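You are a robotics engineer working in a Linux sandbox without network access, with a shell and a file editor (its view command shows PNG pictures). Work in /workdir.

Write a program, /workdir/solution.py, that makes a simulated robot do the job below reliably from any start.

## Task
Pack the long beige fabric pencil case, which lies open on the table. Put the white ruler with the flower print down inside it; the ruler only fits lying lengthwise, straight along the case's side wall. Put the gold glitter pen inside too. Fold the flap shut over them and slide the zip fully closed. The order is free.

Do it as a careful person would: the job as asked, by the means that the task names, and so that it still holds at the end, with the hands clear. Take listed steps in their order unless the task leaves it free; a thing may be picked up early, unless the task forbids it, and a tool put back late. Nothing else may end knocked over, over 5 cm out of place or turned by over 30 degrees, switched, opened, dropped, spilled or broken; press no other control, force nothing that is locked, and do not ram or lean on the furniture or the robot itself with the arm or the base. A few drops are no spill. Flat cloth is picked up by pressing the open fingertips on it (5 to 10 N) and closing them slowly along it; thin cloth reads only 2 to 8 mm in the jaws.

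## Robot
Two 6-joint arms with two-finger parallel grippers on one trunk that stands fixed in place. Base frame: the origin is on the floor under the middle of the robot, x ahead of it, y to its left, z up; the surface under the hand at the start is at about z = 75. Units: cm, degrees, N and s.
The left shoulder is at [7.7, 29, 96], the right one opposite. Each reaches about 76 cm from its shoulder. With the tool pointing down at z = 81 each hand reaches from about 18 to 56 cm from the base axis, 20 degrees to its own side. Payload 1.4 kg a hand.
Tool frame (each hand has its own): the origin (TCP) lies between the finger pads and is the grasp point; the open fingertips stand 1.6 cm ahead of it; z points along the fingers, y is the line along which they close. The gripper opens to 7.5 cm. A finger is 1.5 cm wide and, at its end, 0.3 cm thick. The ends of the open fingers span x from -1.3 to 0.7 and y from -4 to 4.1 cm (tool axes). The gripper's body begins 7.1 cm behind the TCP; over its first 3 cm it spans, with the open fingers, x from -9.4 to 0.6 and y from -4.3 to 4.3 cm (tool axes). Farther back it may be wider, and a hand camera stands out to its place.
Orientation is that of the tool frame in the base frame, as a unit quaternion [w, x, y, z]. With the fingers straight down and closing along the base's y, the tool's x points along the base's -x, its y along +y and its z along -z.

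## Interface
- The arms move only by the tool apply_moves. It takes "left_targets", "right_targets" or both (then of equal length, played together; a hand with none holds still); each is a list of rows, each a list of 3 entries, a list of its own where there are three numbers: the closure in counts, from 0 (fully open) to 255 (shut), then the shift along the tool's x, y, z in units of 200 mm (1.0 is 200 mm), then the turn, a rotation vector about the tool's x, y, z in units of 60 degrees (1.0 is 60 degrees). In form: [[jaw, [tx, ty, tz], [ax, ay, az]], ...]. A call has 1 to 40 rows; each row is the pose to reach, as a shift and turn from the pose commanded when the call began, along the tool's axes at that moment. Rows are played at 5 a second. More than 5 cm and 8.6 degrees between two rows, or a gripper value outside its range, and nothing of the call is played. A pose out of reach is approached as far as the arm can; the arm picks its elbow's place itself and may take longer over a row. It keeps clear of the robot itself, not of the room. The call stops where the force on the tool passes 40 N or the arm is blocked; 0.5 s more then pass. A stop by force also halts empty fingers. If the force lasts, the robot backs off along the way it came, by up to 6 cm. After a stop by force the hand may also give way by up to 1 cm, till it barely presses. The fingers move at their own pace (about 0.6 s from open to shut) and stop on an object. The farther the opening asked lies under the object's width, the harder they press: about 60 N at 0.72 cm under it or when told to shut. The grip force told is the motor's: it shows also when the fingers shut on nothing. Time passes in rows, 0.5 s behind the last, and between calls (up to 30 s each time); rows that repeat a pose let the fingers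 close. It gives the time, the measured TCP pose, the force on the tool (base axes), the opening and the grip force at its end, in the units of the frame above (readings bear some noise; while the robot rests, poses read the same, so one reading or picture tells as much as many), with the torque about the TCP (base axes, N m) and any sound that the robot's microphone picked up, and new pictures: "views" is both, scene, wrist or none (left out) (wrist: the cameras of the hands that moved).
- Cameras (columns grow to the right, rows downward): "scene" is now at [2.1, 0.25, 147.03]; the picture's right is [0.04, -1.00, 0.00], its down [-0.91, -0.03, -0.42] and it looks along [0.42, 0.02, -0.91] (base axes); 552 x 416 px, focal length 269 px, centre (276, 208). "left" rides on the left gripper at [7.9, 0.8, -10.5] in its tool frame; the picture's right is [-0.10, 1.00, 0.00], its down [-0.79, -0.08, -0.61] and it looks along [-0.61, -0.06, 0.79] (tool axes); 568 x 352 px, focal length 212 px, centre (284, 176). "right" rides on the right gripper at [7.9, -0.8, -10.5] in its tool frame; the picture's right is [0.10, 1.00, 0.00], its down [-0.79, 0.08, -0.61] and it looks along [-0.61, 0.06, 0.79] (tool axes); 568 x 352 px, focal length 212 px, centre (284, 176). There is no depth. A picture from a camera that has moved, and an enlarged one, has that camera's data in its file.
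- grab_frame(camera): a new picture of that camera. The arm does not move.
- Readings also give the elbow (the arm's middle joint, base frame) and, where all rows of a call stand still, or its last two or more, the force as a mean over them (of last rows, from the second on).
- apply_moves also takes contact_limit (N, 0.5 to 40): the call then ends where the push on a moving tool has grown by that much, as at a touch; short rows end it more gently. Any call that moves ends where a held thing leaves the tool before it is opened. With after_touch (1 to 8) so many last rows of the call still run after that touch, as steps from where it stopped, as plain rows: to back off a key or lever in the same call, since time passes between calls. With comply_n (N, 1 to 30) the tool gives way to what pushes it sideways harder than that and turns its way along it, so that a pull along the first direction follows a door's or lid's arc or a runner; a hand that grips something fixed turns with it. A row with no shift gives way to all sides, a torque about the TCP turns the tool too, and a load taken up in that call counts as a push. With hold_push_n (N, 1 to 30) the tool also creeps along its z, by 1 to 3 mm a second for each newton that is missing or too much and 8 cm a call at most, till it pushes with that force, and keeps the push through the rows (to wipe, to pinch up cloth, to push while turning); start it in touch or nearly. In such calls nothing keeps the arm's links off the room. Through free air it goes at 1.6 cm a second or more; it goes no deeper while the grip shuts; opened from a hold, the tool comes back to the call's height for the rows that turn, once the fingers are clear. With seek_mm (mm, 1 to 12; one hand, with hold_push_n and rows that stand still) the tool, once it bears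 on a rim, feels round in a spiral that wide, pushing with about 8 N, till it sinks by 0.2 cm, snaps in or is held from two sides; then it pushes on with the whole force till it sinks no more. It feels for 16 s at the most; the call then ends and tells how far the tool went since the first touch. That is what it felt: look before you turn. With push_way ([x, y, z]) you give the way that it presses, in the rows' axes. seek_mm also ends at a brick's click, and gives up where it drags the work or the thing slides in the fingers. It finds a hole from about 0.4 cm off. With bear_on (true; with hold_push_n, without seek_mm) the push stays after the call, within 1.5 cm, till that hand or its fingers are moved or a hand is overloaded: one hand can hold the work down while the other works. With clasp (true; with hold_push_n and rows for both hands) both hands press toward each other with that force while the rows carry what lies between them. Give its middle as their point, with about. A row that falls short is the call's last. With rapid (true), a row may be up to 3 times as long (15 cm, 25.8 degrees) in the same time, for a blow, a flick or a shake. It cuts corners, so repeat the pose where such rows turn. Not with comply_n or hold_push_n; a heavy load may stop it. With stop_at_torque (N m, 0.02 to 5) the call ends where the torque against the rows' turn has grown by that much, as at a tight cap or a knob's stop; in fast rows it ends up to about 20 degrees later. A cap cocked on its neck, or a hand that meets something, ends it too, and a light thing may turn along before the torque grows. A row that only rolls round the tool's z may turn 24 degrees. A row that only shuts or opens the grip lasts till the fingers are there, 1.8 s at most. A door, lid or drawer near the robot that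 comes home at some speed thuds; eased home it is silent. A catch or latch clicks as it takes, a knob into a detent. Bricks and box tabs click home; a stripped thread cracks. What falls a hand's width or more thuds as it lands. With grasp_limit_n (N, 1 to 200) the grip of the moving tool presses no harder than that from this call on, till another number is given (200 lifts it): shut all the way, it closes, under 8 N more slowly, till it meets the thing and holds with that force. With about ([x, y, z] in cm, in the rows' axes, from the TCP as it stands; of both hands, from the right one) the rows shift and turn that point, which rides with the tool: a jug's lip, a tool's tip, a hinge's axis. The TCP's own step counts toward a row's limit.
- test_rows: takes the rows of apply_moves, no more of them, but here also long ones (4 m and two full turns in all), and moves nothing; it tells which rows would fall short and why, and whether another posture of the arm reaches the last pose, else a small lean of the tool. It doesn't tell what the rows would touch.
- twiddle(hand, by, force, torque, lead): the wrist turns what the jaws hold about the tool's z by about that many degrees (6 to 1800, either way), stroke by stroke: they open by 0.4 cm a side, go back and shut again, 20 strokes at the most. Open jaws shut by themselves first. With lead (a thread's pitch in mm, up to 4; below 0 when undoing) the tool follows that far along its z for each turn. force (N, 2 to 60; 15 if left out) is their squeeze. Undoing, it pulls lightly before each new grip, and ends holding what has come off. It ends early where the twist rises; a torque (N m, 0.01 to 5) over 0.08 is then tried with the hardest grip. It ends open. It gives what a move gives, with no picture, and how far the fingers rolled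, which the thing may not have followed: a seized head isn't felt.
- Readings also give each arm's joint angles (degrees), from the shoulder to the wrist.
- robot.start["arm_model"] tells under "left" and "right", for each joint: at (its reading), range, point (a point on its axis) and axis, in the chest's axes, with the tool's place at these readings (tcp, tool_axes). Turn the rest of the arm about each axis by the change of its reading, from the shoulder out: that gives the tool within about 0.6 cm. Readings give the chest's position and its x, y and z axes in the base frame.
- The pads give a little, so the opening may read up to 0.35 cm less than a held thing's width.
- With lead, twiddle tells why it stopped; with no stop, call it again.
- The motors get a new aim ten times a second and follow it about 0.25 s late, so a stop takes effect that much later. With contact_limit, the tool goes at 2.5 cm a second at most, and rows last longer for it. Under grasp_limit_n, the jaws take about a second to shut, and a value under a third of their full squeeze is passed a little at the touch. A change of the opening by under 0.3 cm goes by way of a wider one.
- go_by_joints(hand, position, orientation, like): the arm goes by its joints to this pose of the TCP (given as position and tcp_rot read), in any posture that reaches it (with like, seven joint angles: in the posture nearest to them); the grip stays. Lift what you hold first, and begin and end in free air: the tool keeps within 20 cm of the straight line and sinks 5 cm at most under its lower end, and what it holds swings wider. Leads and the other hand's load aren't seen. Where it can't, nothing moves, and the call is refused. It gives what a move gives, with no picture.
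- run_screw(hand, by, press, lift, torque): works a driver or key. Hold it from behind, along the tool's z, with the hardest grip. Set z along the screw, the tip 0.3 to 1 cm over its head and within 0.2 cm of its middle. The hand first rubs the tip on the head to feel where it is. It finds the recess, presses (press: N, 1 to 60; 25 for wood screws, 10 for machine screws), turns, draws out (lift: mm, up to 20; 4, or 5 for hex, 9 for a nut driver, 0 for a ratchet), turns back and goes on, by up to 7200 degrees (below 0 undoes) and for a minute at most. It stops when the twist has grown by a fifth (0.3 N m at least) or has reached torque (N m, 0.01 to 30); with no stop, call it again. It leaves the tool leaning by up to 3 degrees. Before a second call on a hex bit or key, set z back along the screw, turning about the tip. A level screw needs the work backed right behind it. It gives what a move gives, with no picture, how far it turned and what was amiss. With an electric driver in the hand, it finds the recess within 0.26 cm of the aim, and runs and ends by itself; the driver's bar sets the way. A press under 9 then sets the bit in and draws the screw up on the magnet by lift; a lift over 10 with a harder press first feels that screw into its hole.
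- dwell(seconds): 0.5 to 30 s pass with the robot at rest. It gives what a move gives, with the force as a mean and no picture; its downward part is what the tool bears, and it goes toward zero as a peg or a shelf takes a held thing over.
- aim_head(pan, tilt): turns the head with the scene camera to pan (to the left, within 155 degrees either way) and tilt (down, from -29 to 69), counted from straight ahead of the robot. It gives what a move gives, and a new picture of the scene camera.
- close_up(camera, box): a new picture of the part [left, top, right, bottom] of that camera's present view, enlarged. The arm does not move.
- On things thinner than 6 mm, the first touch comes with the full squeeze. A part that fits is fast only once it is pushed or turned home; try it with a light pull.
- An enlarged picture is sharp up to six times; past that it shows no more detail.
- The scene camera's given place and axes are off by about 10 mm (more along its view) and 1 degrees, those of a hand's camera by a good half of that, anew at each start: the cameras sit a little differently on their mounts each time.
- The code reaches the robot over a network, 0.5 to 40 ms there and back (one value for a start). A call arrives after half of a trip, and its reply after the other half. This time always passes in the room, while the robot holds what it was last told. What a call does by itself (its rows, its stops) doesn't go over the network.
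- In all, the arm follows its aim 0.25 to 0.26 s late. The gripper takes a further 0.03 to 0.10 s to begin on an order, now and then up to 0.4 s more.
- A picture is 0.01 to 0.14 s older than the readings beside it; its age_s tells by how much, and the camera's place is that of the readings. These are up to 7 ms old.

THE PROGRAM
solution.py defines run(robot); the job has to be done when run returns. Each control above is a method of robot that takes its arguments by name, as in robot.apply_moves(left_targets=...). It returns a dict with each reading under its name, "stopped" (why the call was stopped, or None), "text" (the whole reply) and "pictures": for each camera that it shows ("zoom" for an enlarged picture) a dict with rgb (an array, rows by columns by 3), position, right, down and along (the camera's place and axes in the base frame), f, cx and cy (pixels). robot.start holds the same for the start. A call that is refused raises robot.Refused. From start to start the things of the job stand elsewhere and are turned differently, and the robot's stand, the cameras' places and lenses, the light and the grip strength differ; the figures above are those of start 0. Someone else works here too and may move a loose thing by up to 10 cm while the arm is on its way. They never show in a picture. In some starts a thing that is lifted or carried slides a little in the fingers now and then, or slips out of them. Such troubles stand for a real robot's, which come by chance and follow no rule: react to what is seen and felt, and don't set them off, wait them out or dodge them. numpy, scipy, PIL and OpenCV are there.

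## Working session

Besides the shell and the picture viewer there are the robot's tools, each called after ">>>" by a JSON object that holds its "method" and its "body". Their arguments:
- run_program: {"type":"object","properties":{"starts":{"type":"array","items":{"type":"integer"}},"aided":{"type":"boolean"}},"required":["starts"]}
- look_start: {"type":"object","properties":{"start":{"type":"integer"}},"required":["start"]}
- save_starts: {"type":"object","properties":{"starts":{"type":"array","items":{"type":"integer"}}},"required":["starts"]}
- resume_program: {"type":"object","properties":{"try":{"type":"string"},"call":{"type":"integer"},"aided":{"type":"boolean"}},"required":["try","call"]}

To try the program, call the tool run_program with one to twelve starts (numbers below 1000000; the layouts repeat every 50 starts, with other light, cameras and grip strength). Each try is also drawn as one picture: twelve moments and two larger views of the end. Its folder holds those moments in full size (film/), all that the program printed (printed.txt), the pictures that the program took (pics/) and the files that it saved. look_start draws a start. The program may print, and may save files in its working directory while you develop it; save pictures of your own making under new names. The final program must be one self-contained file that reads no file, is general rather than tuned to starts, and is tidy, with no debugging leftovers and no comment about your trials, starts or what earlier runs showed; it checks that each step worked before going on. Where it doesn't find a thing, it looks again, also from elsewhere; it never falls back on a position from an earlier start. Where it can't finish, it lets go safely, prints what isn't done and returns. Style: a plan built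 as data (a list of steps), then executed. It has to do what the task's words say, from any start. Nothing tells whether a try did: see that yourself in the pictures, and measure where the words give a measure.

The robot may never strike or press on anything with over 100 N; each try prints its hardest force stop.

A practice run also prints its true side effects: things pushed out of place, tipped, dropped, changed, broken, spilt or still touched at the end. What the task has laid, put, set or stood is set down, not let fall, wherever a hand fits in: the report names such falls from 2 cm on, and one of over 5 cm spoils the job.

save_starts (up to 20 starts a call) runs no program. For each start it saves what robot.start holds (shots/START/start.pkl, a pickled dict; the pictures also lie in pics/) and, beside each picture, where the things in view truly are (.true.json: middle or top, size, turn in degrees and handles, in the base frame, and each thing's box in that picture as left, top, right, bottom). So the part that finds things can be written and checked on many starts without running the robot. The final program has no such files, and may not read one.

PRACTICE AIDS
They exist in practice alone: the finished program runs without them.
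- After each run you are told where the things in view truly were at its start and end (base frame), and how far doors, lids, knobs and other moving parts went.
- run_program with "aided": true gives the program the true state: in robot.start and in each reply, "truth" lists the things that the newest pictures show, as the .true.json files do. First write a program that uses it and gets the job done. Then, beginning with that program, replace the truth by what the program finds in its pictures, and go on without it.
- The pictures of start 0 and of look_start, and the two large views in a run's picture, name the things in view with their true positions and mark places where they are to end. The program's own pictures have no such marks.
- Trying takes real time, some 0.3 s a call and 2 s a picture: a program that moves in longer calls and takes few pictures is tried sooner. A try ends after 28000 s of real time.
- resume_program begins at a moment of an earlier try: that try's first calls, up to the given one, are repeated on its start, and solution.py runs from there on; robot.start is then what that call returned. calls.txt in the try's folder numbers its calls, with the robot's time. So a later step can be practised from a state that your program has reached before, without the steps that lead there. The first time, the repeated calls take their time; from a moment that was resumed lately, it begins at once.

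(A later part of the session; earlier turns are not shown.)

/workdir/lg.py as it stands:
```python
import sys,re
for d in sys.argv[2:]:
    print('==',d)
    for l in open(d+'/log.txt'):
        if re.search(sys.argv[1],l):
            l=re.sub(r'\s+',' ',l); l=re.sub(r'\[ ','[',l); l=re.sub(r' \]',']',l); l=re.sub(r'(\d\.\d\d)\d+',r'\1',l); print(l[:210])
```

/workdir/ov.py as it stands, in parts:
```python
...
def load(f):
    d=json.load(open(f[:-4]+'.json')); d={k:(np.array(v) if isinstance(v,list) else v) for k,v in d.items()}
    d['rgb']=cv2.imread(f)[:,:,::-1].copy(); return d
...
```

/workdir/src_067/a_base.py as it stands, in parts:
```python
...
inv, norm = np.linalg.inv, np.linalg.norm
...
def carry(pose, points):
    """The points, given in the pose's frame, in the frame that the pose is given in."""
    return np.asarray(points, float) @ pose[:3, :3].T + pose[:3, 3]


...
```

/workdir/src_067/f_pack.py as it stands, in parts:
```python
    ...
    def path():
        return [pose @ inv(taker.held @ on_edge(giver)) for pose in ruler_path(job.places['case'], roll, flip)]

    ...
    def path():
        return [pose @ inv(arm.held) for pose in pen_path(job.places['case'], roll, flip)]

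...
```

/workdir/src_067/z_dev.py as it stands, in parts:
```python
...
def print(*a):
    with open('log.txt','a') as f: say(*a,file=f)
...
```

```bash
cd /workdir; cat src/z_dev.py; cat src/h_run.py
```

```text
import pickle
np.set_printoptions(precision=2,suppress=True,linewidth=170)
NAMES={'ruler':'floral ruler','pen':'glitter pen','case':'pencil case'}
KNOWN={}; LOG=[]
say=print
def print(*a):
    with open('log.txt','a') as f: say(*a,file=f)
def truth(job):
    r=job.robot.test_rows(left_targets=[[0,[0,0,0],[0,0,0]]]); now={}
    for t in r.get('truth') or []:
        if 'top' not in t: now[t['name']]=t
    KNOWN.update(now); return now
def true_case():
    c=KNOWN['pencil case']; return shift(*c['centre'])@turn(z=c['yaw'])@shift(z=-2)
def centre(job,name): return np.array([0,0,{'ruler':.1,'pen':.55,'case':2}[name]])
def note(job,tag,arm,name=None):
    T=truth(job); name=name or arm.load; s=f"  [{job.reply['t']:.0f}s] {tag} {arm.side[0]} gap {arm.gap:.2f} miss {arm.miss()}"
    if 'pencil case' in KNOWN:
        C=true_case()
        if name and NAMES[name] in T:
            t=T[NAMES[name]]; s+=f" | {name} in case {carry(inv(C),t['centre'])} z{np.array(t['foot_top_z'])-75} yaw {(t['yaw']-KNOWN['pencil case']['yaw']+90*(name=='ruler')+90)%180-90:.0f} tilt {t['tilt']}"
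            if tag=='let go' and name=='pen' and NAMES['ruler'] in T: s+=f" RULER tilt {T[NAMES['ruler']]['tilt']}"
            if arm.load: s+=f" err(tool) {carry(inv(arm.pose),t['centre'])-carry(arm.held,centre(job,name))}"
        if 'pencil case' in T:
            c=T['pencil case']; d=inv(job.places['case'])@C; s+=f" | case {d[:3,3]} {rotation_vector(d)[2]:.0f} t{c['tilt']}"
        s+=''.join(f" {n[12:]} {T[n]['now']}" for n in ('pencil case flap','pencil case zip') if n in T)
    print(s)
def dev_draw(view,shape,pose,tag):
    rel=inv(view.pose)@pose; P,n=outline(view,rel,shape,.4); u=view.pixels(carry(rel,P)); im=view.rgb.astype(np.uint8)[:,:,::-1].copy()
    for p,k,o in zip(u,n,view.sees(u)):
        if o: cv2.line(im,tuple((p*16).astype(int)),tuple(((p+k*2.5)*16).astype(int)),(0,255,0),1,cv2.LINE_AA,4)
    cv2.imwrite(f'v{len(LOG):02d}_{tag}.jpg',im)
def dev_sight(job,arm,name,view,quality,pose,shape):
    T=truth(job); t=T.get(NAMES[name]); d=inv(job.places[name])@pose
    print(f"  sight {name} {arm.side[0]} q {quality:.2f} change {d[:3,3]} {rotation_vector(d)}",'err '+str(carry(inv(pose),t['centre'])-centre(job,name)) if t else '')
    dev_draw(view,shape,pose,name)
    LOG.append(dict(kind='sight',name=name,side=arm.side,rgb=view.rgb.astype(np.uint8),cam=view.pose,f=view.f,tool=arm.pose,gap=arm.gap,load=arm.load,held=arm.held,guess=job.places[name],pose=pose,truth=T))
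def dev_load(arm,view,quality,pose):
    job=JOB[0]
    T=truth(job); t=T.get(NAMES[arm.load]); d=inv(arm.pose@arm.held)@pose
    print(f"  load {arm.side[0]} q {quality:.2f} change {d[:3,3]} {rotation_vector(d)}",'err '+str(carry(inv(pose),t['centre'])-centre(job,arm.load)) if t else '')
    dev_draw(view,SHAPES[arm.load][0],pose,'load')
    LOG.append(dict(kind='load',name=arm.load,side=arm.side,rgb=view.rgb.astype(np.uint8),cam=view.pose,f=view.f,tool=arm.pose,gap=arm.gap,held=arm.held,pose=pose,truth=T))
def dev_end(job):
    pickle.dump(LOG,open('log.pkl','wb'))
    job.robot.aim_head(pan=150,tilt=-20)

JOB=[]
def dev_start(job): JOB.append(job)
def dev_trouble(job):
    T=truth(job)
    if 'pencil case' in KNOWN:
        for n in ('ruler','pen'):
            if NAMES[n] in T and n in job.loose:
                t=T[NAMES[n]]; print(f"    {n} at {np.array(t['centre'])} in case {carry(inv(true_case()),t['centre'])} z{np.array(t['foot_top_z'])-75} yaw {(t['yaw']-KNOWN['pencil case']['yaw']+90*(n=='ruler')+90)%180-90:.0f} tilt {t['tilt']}")
def dev_slider(job,view,x,a,b):
    truth(job); z=KNOWN.get('pencil case zip',{}).get('now',np.nan)
    print(f'  slider {x:.2f} true {8.55-z:.2f} sign {a:.3f} {b:.3f}')
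    LOG.append(dict(kind='slider',rgb=view.rgb.astype(np.uint8),cam=view.pose,f=view.f,centre=view.centre,pose=job.places['case'],zip=z,x=x))
def dev_stance(s):
    z=-s.stance[:3,2]; return f"[lean {np.degrees(np.arctan2(z[0],z[2])):.0f} {np.degrees(np.arctan2(z[1],z[2])):.0f} cam {np.degrees(np.arctan2(s.stance[1,0],s.stance[0,0])):.0f}]"
def dev_holder(holder,arm):
    print(f"      holder {holder.spot()} F {np.array(holder.arm.reading('ft_force'))} drawer F {np.array(arm.reading('ft_force'))}")
ROOM={}

def dev_send(arm,reply,n):
    with open('sends.txt','a') as f:
        q=solve(arm.side,arm.command)
        say(f"{reply['t']:.1f} {arm.side[0]} n{n} cmd {q.round(1)} lag {(q-arm.angles).round(1)} off {np.round(apart(arm.command,arm.read),1)} z {arm.read[2,3]:.2f} F {arm.reading('ft_force')} J {arm.reading('joint angles')}",file=f)
        if reply['stopped'] and 'left the tool' not in reply['stopped']: say(reply['text'],file=f)

def dev_prop(job,arm,name,view,rating,pose,near):
    T=truth(job); t=T.get(NAMES[name])
    print(f"  prop {name} {arm.side[0]} rating {rating:.2f} z {pose[2,3]-75:.1f} tilt {np.degrees(np.arccos(pose[2,2])):.0f}",('err '+str(carry(inv(pose),t['centre'])-centre(job,name))+f" true tilt {t['tilt']}") if t else '')
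    dev_draw(view,SHAPES[name][0],pose,'prop')
    LOG.append(dict(kind='prop',name=name,side=arm.side,rgb=view.rgb.astype(np.uint8),clear=view.clear,cam=view.pose,f=view.f,near=near,pose=pose,truth=T,case=job.places['case']))

def dev_pen(job,looks,rating,pose):
    T=truth(job); t=KNOWN.get('glitter pen')
    if pose is not None:
        print(f"  penfit n {len(looks)} rating {rating:.2f} at {carry(pose,[0,0,.55])} yaw {(heading(pose)+90)%180-90:.0f} tilt {np.degrees(np.arcsin(pose[2,0])):.0f}",'TRUE',carry(inv(true_case()),t['centre']),f"z{np.array(t['foot_top_z'])-75} yaw {(t['yaw']-KNOWN['pencil case']['yaw']+90)%180-90:.0f}",'' if 'glitter pen' in T else 'stale')
        a=[];b=[]
        for v,c,m in looks:
            im=v.rgb.astype(np.uint8)[:,:,::-1].copy(); m=cv2.cvtColor(np.uint8(m*255),cv2.COLOR_GRAY2BGR)
            for I in (im,m):
                for p in v.project(carry(c@pose,[[-7,0,.55],[7,0,.55]])): cv2.circle(I,tuple(p.astype(int)),3,(0,255,0),1)
            a.append(im[:230,90:480]); b.append(m[:230,90:480])
        cv2.imwrite(f'v{len(LOG):02d}_penfit.jpg',np.vstack([np.hstack(a),np.hstack(b)]))
    else: print('  penfit none',len(looks))
    LOG.append(dict(kind='penfit',looks=[(v.rgb.astype(np.uint8),v.clear,v.pose,v.f,v.centre,c,np.uint8(m*255)) for v,c,m in looks],rating=rating,pose=pose,truth=dict(KNOWN)))
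from g_close import *


# ---------------------------------------- the plan

def clear_hands(job):
    """Lays down what the hands still hold, and takes them away from the things."""
    job.reply = job.robot.dwell(seconds=0.5)
    for arm in job.arms:
        if arm.load and not arm.holds:
            job.places[arm.load], arm.load = arm.pose @ arm.held, None
    for arm in sorted(job.arms, key=lambda arm: arm.load is not None):
        with contextlib.suppress(Trouble):
            if arm.height(arm.pose) < 13:
                if not arm.load and arm.gap > 0.05:
                    arm.grip(arm.gap + 0.7)
                arm.goal = arm.pose
                arm.line(arm.goal, shift(z=0.3) @ arm.goal, arm.goal @ shift(z=-5), step=1.0, free=False)
        with contextlib.suppress(Trouble):
            arm.line(shift(z=max(CARRY_HEIGHT - arm.height(arm.goal), 0)) @ arm.goal)
        if arm.load:
            set_down(job, arm)
        arm.park()


# What each step is for, the step, how many tries it gets, and what is done before a new try.
PLAN = [('find the case, the ruler and the pen', survey, 4, [clear_hands]),
        ('measure the arms against the case', calibrate, 4, [clear_hands, survey]),
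        ('put the ruler into the case', pack_ruler, 25, [clear_hands, survey]),
        ('put the pen into the case', pack_pen, 15, [clear_hands, survey]),
        ('fold the flap shut', fold_flap, 4, [clear_hands, survey]),
        ('close the zip', close_zip, 16, [clear_hands, survey, fold_flap]),
        ('leave the case in its place', put_back, 3, [clear_hands, survey]),
        ('take the hands away', clear_hands, 4, [])]


def attempt(job, task, step, tries, remedies):
    """Does a step; after a trouble it applies the remedies and tries again."""
    for count in range(tries):
        try:
            for action in (remedies if count else []) + [step]:
                action(job)
            return True
        except (Trouble, job.robot.Refused) as trouble:
            print(f'Trying to {task}: {trouble}')
            say(f'[{job.reply["t"]:.0f}] {step.__name__}: {str(trouble)[:100]}'); dev_trouble(job)  # DEV
    return False


def run(robot):
    job = Job(robot)
    dev_start(job)  # DEV
    for index, entry in enumerate(PLAN):
        if not attempt(job, *entry):
            attempt(job, *PLAN[-1])
            print('Not done:', '; '.join(task for task, *_ in PLAN[index:-1]))
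            dev_end(job)  # DEV
            return
    print('The ruler and the pen are in the case, and its zip is closed.')
    dev_end(job)  # DEV
```

```bash
cd /workdir; grep -n -E "slider|expected|stretch|drawn|pinched|zipped|held|Trying|flap " runs/068_start1426/log.txt | cut -c1-210 | sed -n 1,150p
```

```text
17:  [94s] gripped l gap 3.02 miss [ 0.02 -0.45  0.64] | ruler in case [-10.15 -16.49   0.1 ] z[0.  0.2] yaw -69 tilt 0 err(tool) [-0.77  0.39  0.36] | case [-1.42  0.64  0.  ] 1 t0 flap 110.0 zip 16.0
19:  [96s] lifted l gap 3.02 miss [-0.08 -0.21 -0.18] | ruler in case [-10.34 -16.52   6.8 ] z[6.6 6.9] yaw -69 tilt 1 err(tool) [-0.86  0.33  0.37] | case [-1.42  0.64  0.  ] 1 t0 flap 110.0 zip 16.0
21:  [100s] met l gap 3.02 miss [-0.05  0.1   0.07] | ruler in case [-16.5  -14.05   8.1 ] z[7.  9.3] yaw -57 tilt 31 err(tool) [-0.65  0.42  0.4 ] | case [-1.42  0.64  0.  ] 1 t0 flap 110.0 zip 16.0
23:  [107s] taken r gap 0.15 miss [ 0.01 -0.06 -0.42] | ruler in case [-16.69 -14.18   8.1 ] z[6.9 9.3] yaw -57 tilt 33 err(tool) [-0.51  0.18  0.56] | case [-1.42  0.64  0.  ] 1 t0 flap 110.0 zip 16.0
27:  [117s] over r gap 0.15 miss [0.08 0.05 0.02] | ruler in case [-0.49 -2.    7.7 ] z[ 5.1 10.3] yaw 24 tilt 108 err(tool) [-0.99 -0.57  0.85] | case [-1.49  0.4  -0.1 ] 2 t0 flap 110.0 zip 16.0
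28:  [120s] in r gap 0.15 miss [0.45 0.44 1.15] | ruler in case [-0.07 -0.21  5.5 ] z[3.9 7.1] yaw 0 tilt 109 err(tool) [-0.92 -0.85  0.59] | case [-1.17  0.36 -0.1 ] 2 t0 flap 110.0 zip 16.0
29:Trying to put the ruler into the case: the ruler does not go in
44:  [164s] gripped r gap 3.01 miss [-0.17 -0.04  0.67] | ruler in case [38.8   2.02  0.1 ] z[0.  0.2] yaw 38 tilt 0 err(tool) [ 0.01  2.2  -0.45] | case [-1.32  0.67  0.  ] -1 t0 flap 110.0 zip 16.0
46:  [165s] lifted r gap 3.01 miss [-0.    0.   -0.04] | ruler in case [38.8   2.02  7.1 ] z[7.  7.2] yaw 38 tilt 0 err(tool) [ 0.05  2.03 -0.31] | case [-1.32  0.67  0.  ] -1 t0 flap 110.0 zip 16.0
48:  [170s] met r gap 3.01 miss [-0.   -0.04 -0.01] | ruler in case [35.91 -4.75  8.9 ] z[7.9 9.9] yaw -80 tilt 33 err(tool) [-1.87  0.91  0.11] flap 110.0 zip 16.0
49:   >> stopped in row 2 (right hand): the held thing left the tool; the commanded pose is now the measured one []
50:Trying to put the ruler into the case: the left arm stopped short: stopped in row 2 (right hand): the held thing left the tool; the commanded pose is now the measured one
64:  [213s] gripped r gap 3.05 miss [ 0.05 -0.1   0.65] | ruler in case [38.75 -4.85  0.1 ] z[0.  0.2] yaw -89 tilt 0 err(tool) [-1.72  1.18 -0.45] | case [-0.85  0.68  0.  ] -1 t0 flap 110.0 zip 16.0
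66:  [215s] lifted r gap 3.05 miss [-0.05 -0.03 -0.14] | ruler in case [38.78 -5.05  6.9 ] z[6.8 7.1] yaw -89 tilt 0 err(tool) [-1.63  1.09 -0.28] | case [-0.85  0.68  0.  ] -1 t0 flap 110.0 zip 16.0
68:  [218s] met r gap 3.05 miss [-0.03 -0.1   0.01] | ruler in case [35.94 -4.95  8.9 ] z[8.  9.8] yaw 79 tilt 33 err(tool) [-1.35  1.38  0.72] | case [-0.85  0.68  0.  ] -1 t0 flap 110.0 zip 16.0
69:   >> stopped in row 2 (right hand): the held thing left the tool; the commanded pose is now the measured one []
71:  [226s] taken l gap 0.13 miss [ 0.   -0.   -0.01] | ruler in case [35.5  -4.71  8.3 ] z[7.  9.7] yaw 80 tilt 34 err(tool) [-1.49  2.01 -1.01] flap 110.0 zip 16.0
75:  [236s] over l gap 0.13 miss [0.1  0.01 0.14] | ruler in case [ 0.65 -1.73  7.7 ] z[ 5.  10.4] yaw -28 tilt 106 err(tool) [1.17 0.26 0.4 ] | case [-1.01 -0.04 -0.55] 1 t0 flap 110.0 zip 16.0
76:  [239s] in l gap 0.13 miss [-0.12 -0.12  0.13] | ruler in case [-0.3  -0.75  4.2 ] z[2.5 5.8] yaw 5 tilt 107 err(tool) [1.27 0.25 0.41] | case [-1.01 -0.04 -0.55] 1 t0 flap 110.0 zip 16.0
77:  [241s] in l gap 0.13 miss [-0.05  0.03  0.09] | ruler in case [ 0.03 -0.2   1.9 ] z[0.3 3.6] yaw 4 tilt 106 err(tool) [1.03 0.14 0.52] | case [-1.03  0.06 -0.55] 1 t0 flap 110.0 zip 16.0
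78:  [245s] let go l gap 0.64 miss [ 0.01  0.01 -0.1 ] | ruler in case [-0.04 -0.41  0.4 ] z[0.3 0.5] yaw 1 tilt 180 | case [-1.04  0.16 -0.55] 0 t0 flap 110.0 zip 16.0
83:  [269s] gripped l gap 1.01 miss [-0.65 -0.13  1.06] | pen in case [ 19.9 -17.    0.6] z[0.  1.3] yaw 23 tilt 2 err(tool) [0.71 1.05 0.59] | case [-1.04  0.16 -0.55] 0 t0 flap 110.0
85:  [271s] lifted l gap 1.01 miss [-0.23  0.06 -0.45] | pen in case [ 19.84 -16.6    6.4 ] z[5.7 7. ] yaw 23 tilt 2 err(tool) [0.52 0.97 0.69] | case [-1.04  0.16 -0.55] 0 t0 flap 110.0
87:  [274s] over l gap 1.01 miss [-0.07  0.14  0.06] | pen in case [-0.86 -2.26  6.5 ] z[4.6 8.4] yaw 3 tilt 23 err(tool) [0.76 0.22 0.64] | case [-0.84  0.6  -0.56] 3 t0 flap 110.0 zip 16.0
88:  [276s] in l gap 1.01 miss [ 0.02 -0.22 -0.15] | pen in case [ 0.89 -1.17  3.7 ] z[1.8 5.5] yaw 3 tilt 23 err(tool) [1.01 0.29 0.7 ] | case [-0.84  0.6  -0.56] 3 t0 flap 110.0 zip 16.0
89:  [277s] in l gap 1.01 miss [ 0.01  0.01 -0.08] | pen in case [ 0.95 -0.86  2.7 ] z[0.8 4.6] yaw 3 tilt 23 err(tool) [0.75 0.25 0.65] | case [-0.84  0.6  -0.56] 3 t0 flap 110.0 zip 16.0
90:  [283s] let go l gap 0.53 miss [ 0.22 -0.01 -0.13] | pen in case [ 0.8  -1.19  1.1 ] z[0.3 1.9] yaw 2 tilt 45 RULER tilt 180 | case [-0.84  0.6  -0.56] 3 t0 flap 110.0 zip 16.0
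93:  [305s] squeezed l gap 4.70 miss [ 0.18 -0.01  0.21] | case [-1.4   0.75 -0.89] 2 t0 flap 3.5 zip 16.0
95:  [318s] pressed [-0.   -0.59  3.77] F [1.0, 0.5, 9.2] l gap 0.00 miss [0. 0. 0.] | case [-1.52  0.68 -0.98] 2 t0 flap -0.0 zip 16.0
97:flap True True True
99:  slider -7.20 true -7.45 sign 0.097 6.437
100:   expected [-7.45]
101:stretch -7.2 0.5 hold 7.6 room 3.0 left 12 [lean -10 0 cam -0] holder 11 [lean 42 -0 cam -113]
103:  [346s] held [ 7.72 -0.53  2.9 ] F [1.8, 1.6, 14.4] r gap 0.00 miss [0. 0. 0.] | case [-1.48  1.13 -0.29] 2 t0 flap -0.0 zip 16.0
105:  [359s] pinched [-6.55  0.01  4.52] from 4.43 l gap 0.46 miss [ 0.   -0.07  0.86] | case [-0.99  0.73 -0.57] 2 t0 flap -0.0 zip 16.0
108:  [361s] drawn -4.6 [-3.21  0.09  4.74] F [7.5, 1.1, 0.0] l gap 0.46 miss [0. 0. 0.] | case [-0.99  0.73 -0.57] 2 t0 flap -0.0 zip 12.85
110:  [363s] drawn -2.1 [-0.92  0.11  4.75] F [-2.7, 3.2, 0.1] l gap 0.46 miss [0. 0. 0.] | case [-0.99  0.73 -0.57] 2 t0 flap -0.0 zip 10.59
112:  [364s] drawn 0.5 [1.67 0.18 4.79] F [-2.4, 2.3, -0.3] l gap 0.46 miss [0. 0. 0.] | case [-0.99  0.73 -0.57] 2 t0 flap -0.0 zip 8.05
114:  [378s] zipped l gap 7.51 miss [-0.02  0.14  0.04] flap 0.4 zip 8.0
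116:  slider 0.90 true 0.55 sign 0.084 1.794
117:   expected [0.63]
119:  slider 0.90 true 0.55 sign 0.084 1.166
120:   expected [0.96]
122:  slider 0.90 true 0.55 sign 0.253 3.497
123:   expected [0.65]
124:stretch 0.9 9.0 hold -7.6 room 2.6 right -5 [lean 40 -0 cam -0] holder 19 [lean 0 -14 cam -80]
126:  [420s] held [-7.61 -0.16  3.78] F [2.5, -0.6, 15.0] l gap 0.00 miss [0. 0. 0.] | case [-1.28  0.54 -0.57] 2 t0 flap 0.0 zip 8.0
128:  [435s] pinched [0.57 0.14 3.79] from 3.68 r gap 0.38 miss [0.19 0.33 0.91] | case [-1.44  0.79 -0.11] 1 t0 flap -0.0 zip 8.21
131:  [437s] drawn 3.6 [2.71 0.4  3.88] F [6.5, 8.3, 0.1] r gap 0.38 miss [0. 0. 0.] | case [-1.34  0.81 -0.11] 1 t0 flap -0.0 zip 6.5
133:  [440s] drawn 6.3 [5.28 0.38 3.86] F [4.3, 8.0, 0.7] r gap 0.38 miss [0. 0. 0.] | case [-1.34  0.81 -0.11] 1 t0 flap -0.0 zip 4.05
135:  [442s] drawn 9.0 [8.23 0.34 3.85] F [6.3, 6.3, 0.1] r gap 0.38 miss [0. 0. 0.] | case [-1.24  0.83 -0.11] 2 t0 flap 0.0 zip 1.13
137:  [444s] drawn 9.0 [9.48 0.36 3.68] F [1.8, 3.8, 2.1] r gap 0.38 miss [0. 0. 0.] | case [-1.24  0.83 -0.11] 2 t0 flap -0.0 zip -0.0
139:  [456s] zipped r gap 7.42 miss [ 0.01  0.12 -0.27] flap 0.3 zip 0.0
143:  slider -7.20 true 8.55 sign 0.030 2.226
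144:   expected [9.78]
145:Trying to close the zip: the slider has not moved on
152:  [508s] squeezed l gap 4.72 miss [ 0.02  0.02 -0.17] | case [-2.1   0.18 -0.34] 2 t0 flap 0.3 zip 0.0
154:  [521s] pressed [ 0.23 -1.03  4.06] F [-7.4, 2.6, 8.6] l gap 0.00 miss [0. 0. 0.] | case [-1.94  0.19 -0.48] 2 t0 flap -0.0 zip 0.0
156:flap True True True
158:  slider 8.50 true 8.55 sign 0.023 1.450
159:   expected [10.42]
162:  slider -7.25 true 8.55 sign 0.030 1.075
163:   expected [9.72]
164:Trying to close the zip: the slider is not seen
171:  [577s] squeezed l gap 4.71 miss [-0.02  0.02  0.08] | case [-2.1   0.06 -0.31] 2 t0 flap -0.0 zip 0.0
173:  [592s] pressed [ 0.13 -0.94  4.11] F [-7.1, 2.4, 8.3] l gap 0.00 miss [0. 0. 0.] | case [-1.98  0.19 -0.45] 2 t0 flap -0.0 zip 0.0
175:flap True True True
177:  slider 8.55 true 8.55 sign 0.017 1.250
178:   expected [10.45]
181:  slider -6.60 true 8.55 sign 0.035 1.578
182:   expected [9.6]
183:stretch -6.6 0.5 hold 7.6 room 2.7 left 10 [lean -20 0 cam -0] holder 16 [lean 28 -0 cam -117]
185:  [632s] held [ 7.19 -0.41  3.28] F [1.3, 0.7, 13.0] r gap 0.00 miss [0. 0. 0.] | case [-1.16  0.45 -0.09] 1 t0 flap -0.0 zip -0.0
187:  [644s] pinched [-5.82 -0.07  4.88] from 4.82 l gap 0.00 miss [-0.09 -0.11  1.02] | case [-0.89  0.73 -0.45] 2 t0 flap -0.0 zip -0.0
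189:Trying to close the zip: the fingers missed the slider
195:  [675s] squeezed l gap 4.71 miss [ 0.05  0.04 -0.06] | case [-1.1   0.64 -0.4 ] 3 t0 flap 0.1 zip -0.0
197:  [690s] pressed [-0.09 -0.99  3.95] F [-5.9, 0.9, 10.6] l gap 0.00 miss [0. 0. 0.] | case [-1.23  0.67 -0.7 ] 3 t0 flap -0.0 zip 0.0
199:flap True True True
201:  slider 8.60 true 8.55 sign 0.041 3.121
202:   expected [9.72]
203:stretch 8.6 9.0 hold -7.6 room 2.8 right 5 [lean 30 -0 cam -0] holder 19 [lean -0 -14 cam 180]
205:  [712s] held [-7.99 -0.17  3.41] F [-2.0, 0.2, 15.3] l gap 0.00 miss [0. 0. 0.] | case [-0.75  0.4  -0.75] 3 t0 flap -0.0 zip 0.0
207:  [727s] pinched [8.67 0.22 3.33] from 3.28 r gap 0.46 miss [0.23 0.04 0.79] | case [-1.64  0.82 -0.23] 1 t0 flap -0.0 zip 0.01
210:  [728s] drawn 9.0 [8.99 0.46 3.4 ] F [3.0, 4.5, -0.2] r gap 0.46 miss [0. 0. 0.] | case [-1.64  0.82 -0.23] 1 t0 flap -0.0 zip -0.0
212:  [729s] drawn 9.0 [9.21 0.46 3.26] F [1.1, 7.3, 1.9] r gap 0.46 miss [0. 0. 0.] | case [-1.64  0.82 -0.23] 1 t0 flap -0.0 zip -0.0
214:  [745s] zipped r gap 7.46 miss [-0.11 -0.01 -0.14] flap 0.2 zip 0.0
216:  slider 8.60 true 8.55 sign 0.031 2.411
217:   expected [9.83]
220:  slider -6.65 true 8.55 sign 0.034 0.960
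221:   expected [9.4]
222:Trying to close the zip: the slider is not seen
228:  [797s] squeezed l gap 4.71 miss [ 0.17 -0.06  0.12] | case [-2.15  0.3  -0.3 ] 2 t0 flap 0.1 zip 0.0
230:  [810s] pressed [ 0.09 -0.88  4.13] F [-6.1, 1.5, 8.4] l gap 0.02 miss [0. 0. 0.] | case [-2.01  0.2  -0.46] 2 t0 flap -0.0 zip 0.0
232:flap True True True
234:  slider 8.60 true 8.55 sign 0.025 2.025
235:   expected [10.1]
238:  slider -6.60 true 8.55 sign 0.033 1.078
239:   expected [9.44]
240:Trying to close the zip: the slider is not seen
246:  [866s] squeezed l gap 4.71 miss [ 0.06  0.01 -0.03] | case [-2.12  0.18 -0.31] 3 t0 flap -0.0 zip 0.0
248:  [880s] pressed [ 0.32 -0.67  4.16] F [-6.8, 2.6, 8.8] l gap 0.00 miss [0. 0. 0.] | case [-2.05  0.14 -0.45] 3 t0 flap -0.0 zip 0.0
250:flap True True True
252:  slider 8.60 true 8.55 sign 0.024 1.652
253:   expected [10.18]
256:  slider -7.20 true 8.55 sign 0.036 1.230
257:   expected [9.35]
258:Trying to close the zip: the slider is not seen
265:  [935s] squeezed l gap 4.71 miss [ 0.12 -0.04  0.1 ] | case [-1.05  0.71 -0.35] 3 t0 flap -0.0 zip 0.0
267:  [948s] pressed [ 0.13 -0.77  4.01] F [1.9, -0.2, 10.5] l gap 0.00 miss [0. 0. 0.] | case [-1.17  0.7  -0.68] 2 t0 flap -0.0 zip 0.0
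269:flap True True True
271:  slider 8.60 true 8.55 sign 0.033 2.159
272:   expected [9.91]
275:  slider -7.40 true 8.55 sign 0.042 1.092
276:   expected [9.46]
277:Trying to close the zip: the slider is not seen
284:  [1004s] squeezed l gap 4.68 miss [ 0.07 -0.    0.23] | case [-2.19  0.17 -0.34] 2 t0 flap -0.0 zip 0.0
286:  [1019s] pressed [ 0.11 -0.92  4.17] F [4.8, -2.9, 9.2] l gap 0.00 miss [0. 0. 0.] | case [-2.06  0.11 -0.43] 2 t0 flap -0.0 zip 0.0
288:flap True True True
290:  slider 8.50 true 8.55 sign 0.025 2.066
291:   expected [10.21]
294:  slider -6.65 true 8.55 sign 0.042 1.407
295:   expected [9.4]
296:Trying to close the zip: the slider is not seen
303:  [1074s] squeezed l gap 4.74 miss [ 0.1  -0.05  0.1 ] | case [-2.09  0.17 -0.32] 3 t0 flap -0.0 zip 0.0
305:  [1089s] pressed [ 0.1  -0.91  4.08] F [4.0, -1.5, 9.9] l gap 0.00 miss [0. 0. 0.] | case [-1.97  0.16 -0.48] 3 t0 flap -0.0 zip 0.0
307:flap True True True
309:  slider 8.45 true 8.55 sign 0.028 2.266
310:   expected [10.18]
313:  slider -6.60 true 8.55 sign 0.036 1.109
314:   expected [9.39]
315:Trying to close the zip: the slider is not seen
321:  [1144s] squeezed l gap 4.72 miss [-0.03  0.12 -0.14] | case [-2.18  0.11 -0.32] 3 t0 flap -0.0 zip 0.0
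323:  [1159s] pressed [ 0.15 -0.92  4.17] F [5.7, -3.1, 10.3] l gap 0.01 miss [0. 0. 0.] | case [-2.08  0.12 -0.41] 3 t0 flap -0.0 zip 0.0
325:flap True True True
327:  slider 8.55 true 8.55 sign 0.026 2.105
328:   expected [10.23]
331:  slider -6.70 true 8.55 sign 0.034 1.100
332:   expected [9.41]
333:Trying to close the zip: the slider is not seen
340:  [1214s] squeezed l gap 4.73 miss [ 0.13 -0.05  0.19] | case [-2.27  0.25 -0.24] 3 t0 flap -0.0 zip 0.0
342:  [1228s] pressed [ 0.05 -1.08  4.13] F [3.6, -2.7, 9.9] l gap 0.00 miss [0. 0. 0.] | case [-2.06  0.16 -0.44] 2 t0 flap -0.0 zip 0.0
344:flap True True True
346:  slider 8.40 true 8.55 sign 0.025 1.958
347:   expected [10.23]
350:  slider -6.65 true 8.55 sign 0.033 1.100
351:   expected [9.35]
352:Trying to close the zip: the slider is not seen
359:  [1281s] squeezed l gap 4.71 miss [ 0.1  -0.1   0.07] | case [-2.28  0.17 -0.25] 3 t0 flap -0.0 zip 0.0
361:  [1296s] pressed [ 0.18 -0.68  4.27] F [6.8, -5.0, 10.4] l gap 0.00 miss [0. 0. 0.] | case [-2.12  0.08 -0.37] 2 t0 flap -0.0 zip 0.0
363:flap True True True
```

```bash
cd /workdir; cat > t100.py <<'E'
import pickle,sys,cv2,numpy as np
L=[e for e in pickle.load(open(sys.argv[1]+'/log.pkl','rb')) if e['kind']=='slider']
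ims=[cv2.resize(e['rgb'][:,:,::-1],(568,int(568*e['rgb'].shape[0]/e['rgb'].shape[1]))) for e in L[:8]]
h=max(i.shape[0] for i in ims); ims=[np.pad(i,((0,h-i.shape[0]),(0,0),(0,0))) for i in ims]
cv2.imwrite('m.png',np.vstack([np.hstack(ims[i:i+2]) for i in range(0,8,2)]))
E
python t100.py runs/068_start1426; cat cal.py; cat sl.py | head -40
```

```text
import sys,glob,json,re,pickle,os
sys.path.insert(0,'src')
from d_find import *
import d_find
from PIL import Image
np.set_printoptions(precision=2,suppress=True,linewidth=170)
def pic(f):
    p=json.load(open(f[:-4]+'.json')); p['rgb']=np.array(Image.open(f).convert('RGB')); return p
def shots(d):
    fs=sorted((f for f in glob.glob(d+'/pics/*.png') if re.search('left|right',f) and '/000_' not in f),key=lambda f:int(os.path.basename(f).split('_')[0]))[:10]
    out=[]
    for f in fs:
        side='left' if 'left' in f else 'right'; p=pic(f); out.append((side,solve(side,View(p).pose@inv(MOUNTS[side])),p))
    return out
def true_case(d):
    for l in pickle.load(open(d+'/log.pkl','rb')):
        c=l.get('truth',{}).get('pencil case')
        if c: return shift(*c['centre'])@turn(z=c['yaw'])@shift(z=-2)
def draw(view,shape,pose):
    rel=inv(view.pose)@pose; P,n=outline(view,rel,shape,.4); u=view.pixels(carry(rel,P)); im=view.rgb.astype(np.uint8)[:,:,::-1].copy()
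    for p,k,o in zip(u,n,view.sees(u)):
        if o: cv2.line(im,tuple((p*16).astype(int)),tuple(((p+k*2.5)*16).astype(int)),(0,255,0),1,cv2.LINE_AA,4)
    return im
if __name__=='__main__':
    d=sys.argv[1]; S=shots(d); C=true_case(d)
    l=[l for l in open(d+'/log.txt') if l.startswith('calibration')]
    x=np.array(re.search(r'\[(.*?)\]',l[0]).group(1).split(),float); off={'left':x[:6],'right':x[6:12]}
    M={s:find_mount(s,[p for a,_,p in S if a==s])[0] for s in SIDES}
    ims=[]
    for side,q,p in S:
        tool=place(side,q+off[side]); v=hand_view(p,tool,M[side],7.5)
        ql,pose=search(v,OPEN_CASE,C,[2,2,1,3,3,4],3); e=inv(C)@pose
        print(side,q,round(ql,2),e[:3,3],rotation_vector(e)); ims.append(draw(v,OPEN_CASE,pose)[:260,70:500])
    ims+=[0*ims[0]]*2
    cv2.imwrite('m.png',np.vstack([np.hstack(ims[k:k+3]) for k in range(0,12,3)]))
from dat import *
from b_vision import *
L=[e for e in pickle.load(open(sys.argv[1]+'/log.pkl','rb')) if e['kind']=='slider']
ims=[]
for k in map(int,sys.argv[2:]):
    e=L[k]; im=e['rgb'].copy()
    def px(x,z=4.65):
        p=carry(inv(e['cam'])@e['pose'],[x,0,z]); u=p[:2]/p[2]*e['f']+e['centre']; return int(u[0]),int(u[1])
    cv2.line(im,px(-8),px(9),(0,200,255),1)
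    for x,c in ((e['x'],(255,0,0)),(8.55-e['zip'],(0,255,0))): cv2.circle(im,px(x),4,c,1)
    ims.append(im[50:310])
sheet(ims,2)
```

View /workdir/m.png

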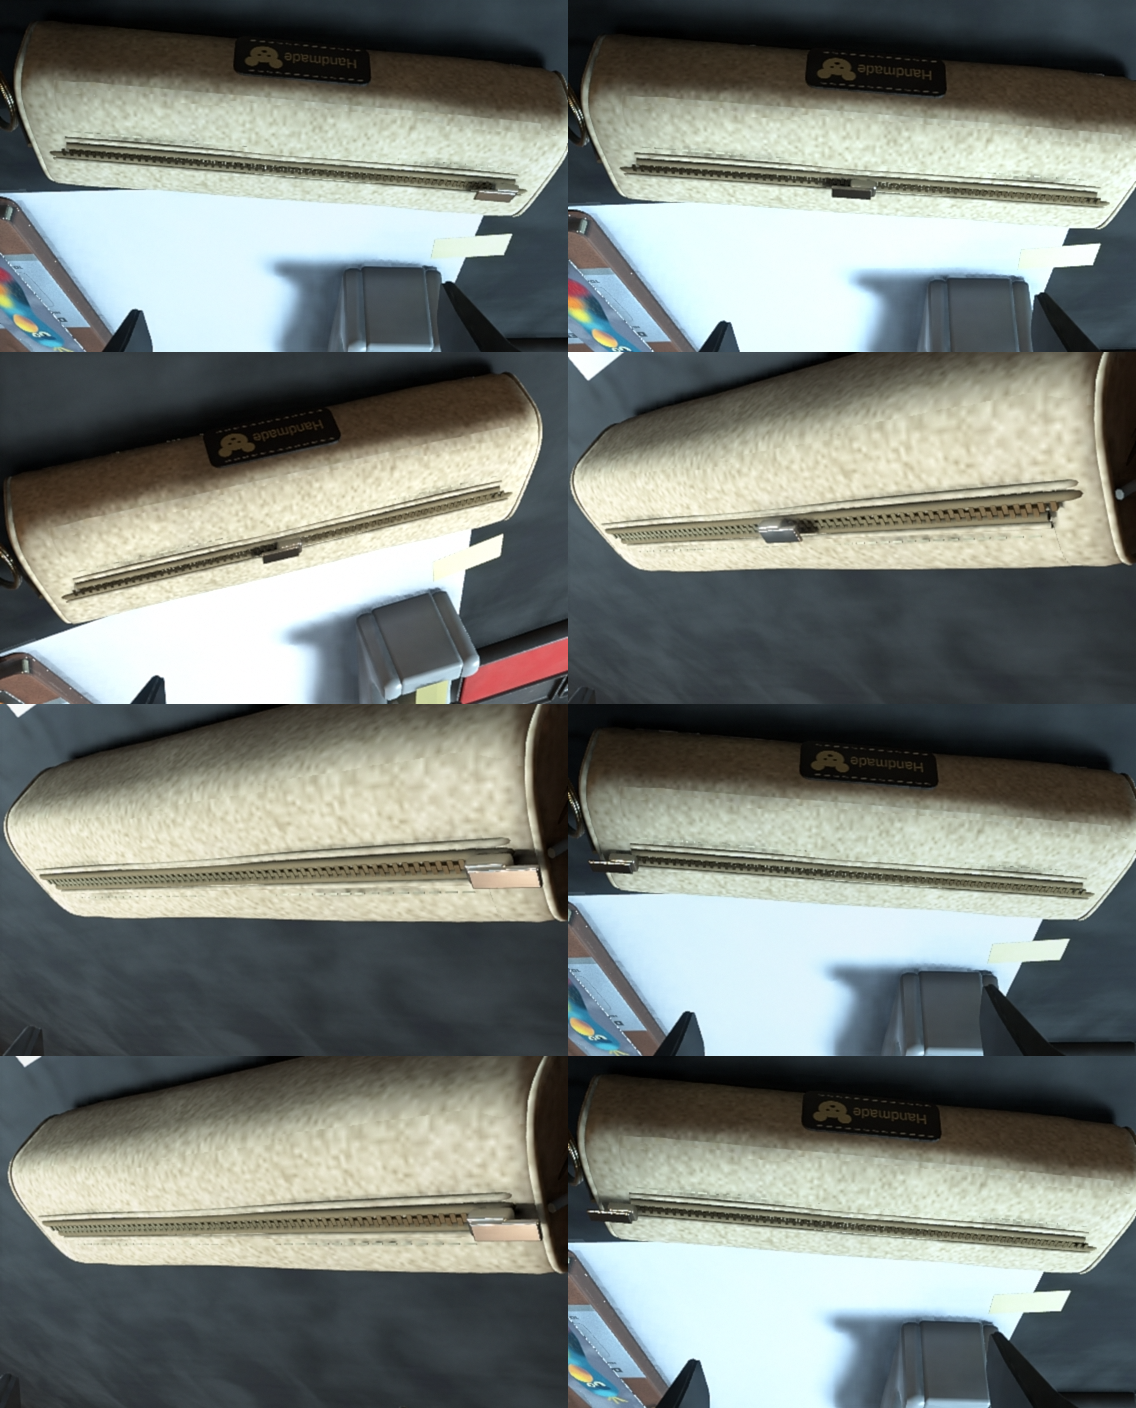

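```bash
cd /workdir; cat > t101.py <<'E'
import sys,glob,pickle,os
sys.path.insert(0,'src')
from g_close import *
out=[]
for d in sorted(glob.glob('runs/0[3-6]*_start*')):
    if not os.path.exists(d+'/log.pkl'): continue
    try: L=[e for e in pickle.load(open(d+'/log.pkl','rb')) if e['kind']=='slider']
    except Exception as ex: print(d,ex); continue
    for k,e in enumerate(L):
        if 'centre' in e and np.isfinite(e['zip']):
            eye=carry(inv(e['pose']),e['cam'][:3,3])-[0,0,4]; sl=np.degrees(np.arctan2(eye[1],eye[2]))
            if abs(sl)>20: e['d']=d; e['k']=k; out.append(e)
pickle.dump(out,open('t101.pkl','wb')); print(len(out), sorted(set(e['d'][5:8] for e in out)))
E
time python t101.py; sed -n 1,80p src/b_vision.py
```

```text
782 ['031', '032', '033', '034', '035', '036', '037', '039', '040', '041', '042', '043', '044', '045', '050', '053', '058', '060', '061', '062', '063', '064', '065', '066', '067', '068']
from a_base import *
from scipy.ndimage import gaussian_filter


# ---------------------------------------- fitting shapes to pictures

class View:
    """A picture, with the pose of its camera."""

    def __init__(self, picture, pose=None):
        self.rgb = picture['rgb'].astype(np.float32)
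        self.f, self.centre = picture['f'], np.array([picture['cx'], picture['cy']]) - 0.5
        axes = np.array([picture['right'], picture['down'], picture['along']]).T
        self.pose = frame(picture['position'], Rotation.from_matrix(axes).as_matrix()) if pose is None else pose
        self.soft = cv2.GaussianBlur(self.rgb, (0, 0), 0.7)
        self.clear = np.ones(self.rgb.shape[:2], np.uint8)

    def pixels(self, points):
        """Where points given in the camera's frame show."""
        return points[..., :2] / np.maximum(points[..., 2:], 0.5) * self.f + self.centre

    def project(self, points):
        return self.pixels(carry(inv(self.pose), points))

    def hide(self, points, margin=4):
        """Marks what this convex body covers as not to be used."""
        hull = cv2.convexHull(self.project(points).round().astype(np.int32))
        cv2.fillConvexPoly(self.clear, hull, 0)
        cv2.polylines(self.clear, [hull], True, 0, 2 * margin)

    def hide_balls(self, balls):
        for middle, radius in zip(carry(inv(self.pose), balls[:, :3]), balls[:, 3]):
            if middle[2] > radius:
                size = int(self.f * radius / middle[2])
                cv2.circle(self.clear, self.pixels(middle).astype(int).tolist(), size, 0, -1)

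    def sees(self, pixels):
        return sample(self.clear, pixels, cv2.INTER_NEAREST, cv2.BORDER_CONSTANT) > 0

    def likeness(self, shape, pose):
        """How much more each pixel's colour belongs inside the shape's silhouette than around it, from 0 to 1."""
        inside = np.zeros_like(self.clear)
        for body in shape:
            cv2.fillConvexPoly(inside, cv2.convexHull(self.pixels(carry(pose, body)).round().astype(np.int32)), 1)
        depth = cv2.distanceTransform(inside, cv2.DIST_L2, 3) - cv2.distanceTransform(1 - inside, cv2.DIST_L2, 3)
        red, green, blue = np.log(self.soft + 12).transpose(2, 0, 1)
        colour = np.ravel_multi_index(np.int32([(red + green + blue) * 8 / 3 - 20, (red - blue) * 25 + 14,
                                                (red + blue - 2 * green) * 12 + 6]), (25, 40, 12), mode='clip')
        shares = []
        for zone in (depth > min(2, depth.max() / 3), (depth < -4) & (depth > -28)):
            counts = np.bincount(colour[zone & (self.clear > 0)], minlength=12000).reshape(25, 40, 12)
            shares.append(gaussian_filter(counts / max(counts.sum(), 1), 1.0).ravel() + 2e-5)
        return cv2.GaussianBlur(np.float32(shares[0] / sum(shares))[colour], (0, 0), 0.8)


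def slope(image, pixels, normals, width=1.0):
    """How much the image rises over the width against the normals."""
    along, half = normals[..., ::-1] * [1.5, -1.5], width / 2 * normals
    spots = (pixels - along, pixels, pixels + along)
    return sum(sample(image, spot - half) - sample(image, spot + half) for spot in spots) / 3


def sample(image, pixels, how=cv2.INTER_LINEAR, border=cv2.BORDER_REPLICATE):
    grid = np.float32(pixels).reshape(len(pixels), -1, 2)
    return cv2.remap(image, grid, None, how, borderMode=border).reshape(np.shape(pixels)[:-1] + image.shape[2:])


def along_chain(view, pose, chain, spacing):
    """Points on a chain of corners, and the normals to its right in the picture."""
    chain = np.asarray(chain, float)
    lengths = np.r_[0, np.cumsum(norm(np.diff(chain, axis=0), axis=1))]
    marks = np.arange(spacing / 2, lengths[-1], spacing)
    points, ahead = (np.stack([np.interp(marks + d, lengths, c) for c in chain.T], 1) for d in (0, 0.01))
    way = view.pixels(carry(pose, ahead)) - view.pixels(carry(pose, points))
    return points, unit(way)[:, ::-1] * [1, -1]


def outline(view, pose, bodies, spacing=0.3):
    """Points on the silhouette of convex bodies, with the outward normals in the picture."""
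    corners = [np.float32(view.pixels(carry(pose, body))) for body in bodies]
real	0m4.824s
user	0m0.883s
sys	0m1.757s
```

```bash
cd /workdir; grep -n -E "slider|expected|stretch|drawn|pinched|zipped|held|Trying|^flap " runs/068_start1542/log.txt | cut -c1-170 | tail -42; python lg.py 'expected' runs/06[78]_* | grep -oE '\[[-0-9. ]+\]' | sort | uniq -c | sort -k2 -n | awk '{print $2}' | tr -d '[]' | sort -n | tail -40 | tr '\n' ' '
```

```text
57:  [225s] drawn -4.7 [-5.13  0.01  3.66] F [8.8, -0.8, -0.6] r gap 0.50 miss [0. 0. 0.] | case [0.08 1.12 0.05] -1 t0 flap -0.0 zip 14.81
59:  [228s] drawn -2.1 [-4.76 -0.08  3.89] F [12.0, -3.3, 0.8] r gap 0.50 miss [0. 0. 0.] | case [0.33 0.98 0.15] -1 t1 flap -0.0 zip 14.78
61:  [230s] drawn 0.5 [-4.37 -0.05  4.39] F [11.2, -1.9, 1.1] r gap 0.46 miss [0. 0. 0.] | case [0.61 1.07 0.55] -1 t3 flap -0.0 zip 14.76
63:  [243s] zipped r gap 7.49 miss [ 0.04  0.01 -0.28] flap -0.0 zip 14.75
65:  slider -6.00 true -6.20 sign 0.118 4.334
66:   expected [-5.63]
67:stretch -6.0 0.5 hold 7.6 room 1.9 right 12 [lean 0 8 cam -0] holder -5 [lean 0 -42 cam 15]
69:  [266s] held [8.23 0.06 3.79] F [0.7, 1.2, 14.7] l gap 0.02 miss [0. 0. 0.] | case [-0.08  0.74  0.04] -2 t0 flap -0.0 zip 14.75
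71:  [279s] pinched [-5.47  0.    3.63] from 3.74 r gap 0.50 miss [-0.02  0.01  0.66] | case [0.05 1.   0.03] -1 t0 flap -0.0 zip 14.75
74:  [281s] drawn -3.8 [-3.54 -0.06  3.71] F [7.8, 0.4, 1.1] r gap 0.50 miss [0. 0. 0.] | case [0.05 1.   0.03] -1 t0 flap -0.0 zip 13.0
76:  [283s] drawn -1.7 [-0.9  -0.02  3.68] F [8.9, 3.2, -2.0] r gap 0.50 miss [0. 0. 0.] | case [0.05 1.   0.03] -1 t0 flap -0.0 zip 10.39
78:  [285s] drawn 0.5 [1.55 0.02 3.68] F [4.9, 1.6, 0.4] r gap 0.50 miss [0. 0. 0.] | case [0.14 1.03 0.03] -1 t0 flap -0.0 zip 7.95
80:  [298s] zipped r gap 7.50 miss [ 0.08 -0.07 -0.03] flap -0.0 zip 7.88
82:  slider 0.75 true 0.67 sign 0.341 18.473
83:   expected [0.74]
84:stretch 0.7 3.5 hold -7.6 room 2.5 left 10 [lean 0 -0 cam -0] holder 5 [lean -34 45 cam 25]
86:  [318s] held [-7.27  0.16  3.52] F [1.5, 0.3, 12.8] r gap 0.01 miss [0. 0. 0.] | case [ 0.02  0.94 -0.05] 1 t0 flap -0.0 zip 7.88
88:  [332s] pinched [ 1.37 -0.04  3.72] from 3.66 l gap 0.47 miss [-0.11  0.07  0.84] | case [ 0.08  0.63 -0.04] -1 t0 flap -0.0 zip 7.88
91:  [334s] drawn 3.5 [1.87 0.26 3.83] F [9.0, -5.4, -1.1] l gap 0.47 miss [0. 0. 0.] | case [ 0.08  0.63 -0.04] -1 t0 flap -0.0 zip 7.85
93:  [347s] zipped l gap 7.47 miss [-0.04 -0.01 -0.08] flap 0.4 zip 7.85
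95:  slider 0.75 true 0.70 sign 0.307 14.854
96:   expected [1.03]
97:Trying to close the zip: the slider has not moved on
106:flap True True True
108:  slider 0.80 true 0.70 sign 0.339 17.402
109:   expected [1.17]
110:stretch 0.8 3.5 hold -7.6 room 2.5 left 10 [lean 0 -0 cam -0] holder 5 [lean -34 45 cam 25]
112:  [413s] held [-7.42  0.13  3.48] F [0.8, -0.2, 14.0] r gap 0.00 miss [0. 0. 0.] | case [ 0.03  0.98 -0.09] 0 t0 flap -0.0 zip 7.85
114:  [429s] pinched [1.4  0.01 3.69] from 3.63 l gap 0.47 miss [-0.1   0.02  0.84] | case [-0.08  0.67 -0.09] -1 t0 flap -0.0 zip 7.84
117:  [432s] drawn 3.5 [4.77 0.18 3.86] F [7.4, -6.5, 0.6] l gap 0.47 miss [0. 0. 0.] | case [ 0.01  0.7  -0.09] -1 t0 flap -0.0 zip 4.77
119:  [444s] zipped l gap 7.49 miss [-0.28  0.11 -0.13] flap -0.0 zip 4.77
121:  slider 3.80 true 3.78 sign 0.349 14.050
122:   expected [4.07]
123:stretch 3.8 9.0 hold -7.6 room 2.0 left -17 [lean -21 -16 cam -6] holder 4 [lean -34 45 cam 25]
125:  [464s] held [-7.2   0.06  3.51] F [1.6, -0.1, 12.3] r gap 0.00 miss [0. 0. 0.] | case [ 0.03  1.05 -0.04] 0 t0 flap 0.0 zip 4.77
127:  [477s] pinched [4.61 0.04 4.29] from 4.38 l gap 0.48 miss [-0.17 -0.03  0.68] | case [-0.16  0.62 -0.04] -0 t0 flap -0.0 zip 4.72
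130:  [479s] drawn 6.4 [8.13 0.2  4.5 ] F [7.1, -6.8, -1.3] l gap 0.49 miss [0. 0. 0.] | case [-0.16  0.62 -0.04] -0 t0 flap -0.0 zip 1.34
132:  [481s] drawn 9.0 [9.58 0.3  4.55] F [10.1, -6.2, -1.3] l gap 0.51 miss [0. 0. 0.] | case [-0.16  0.62 -0.04] -0 t0 flap -0.0 zip -0.0
134:  [482s] drawn 9.0 [9.75 0.36 4.53] F [6.5, -1.6, 0.4] l gap 0.51 miss [0. 0. 0.] | case [-0.06  0.65 -0.04] -0 t0 flap -0.0 zip -0.0
136:  [495s] zipped l gap 7.51 miss [ 0.11  0.03 -0.11] flap 0.3 zip 0.0
138:  slider 8.50 true 8.55 sign 0.147 5.487
139:   expected [8.93]
8.89 8.93 8.96 9.03 9.04 9.09 9.1 9.12 9.14 9.15 9.21 9.27 9.35 9.37 9.39 9.4 9.41 9.42 9.44 9.46 9.51 9.55 9.57 9.58 9.6 9.61 9.64 9.65 9.72 9.75 9.78 9.83 9.91 10.1 10.18 10.21 10.23 10.24 10.42 10.45 
```

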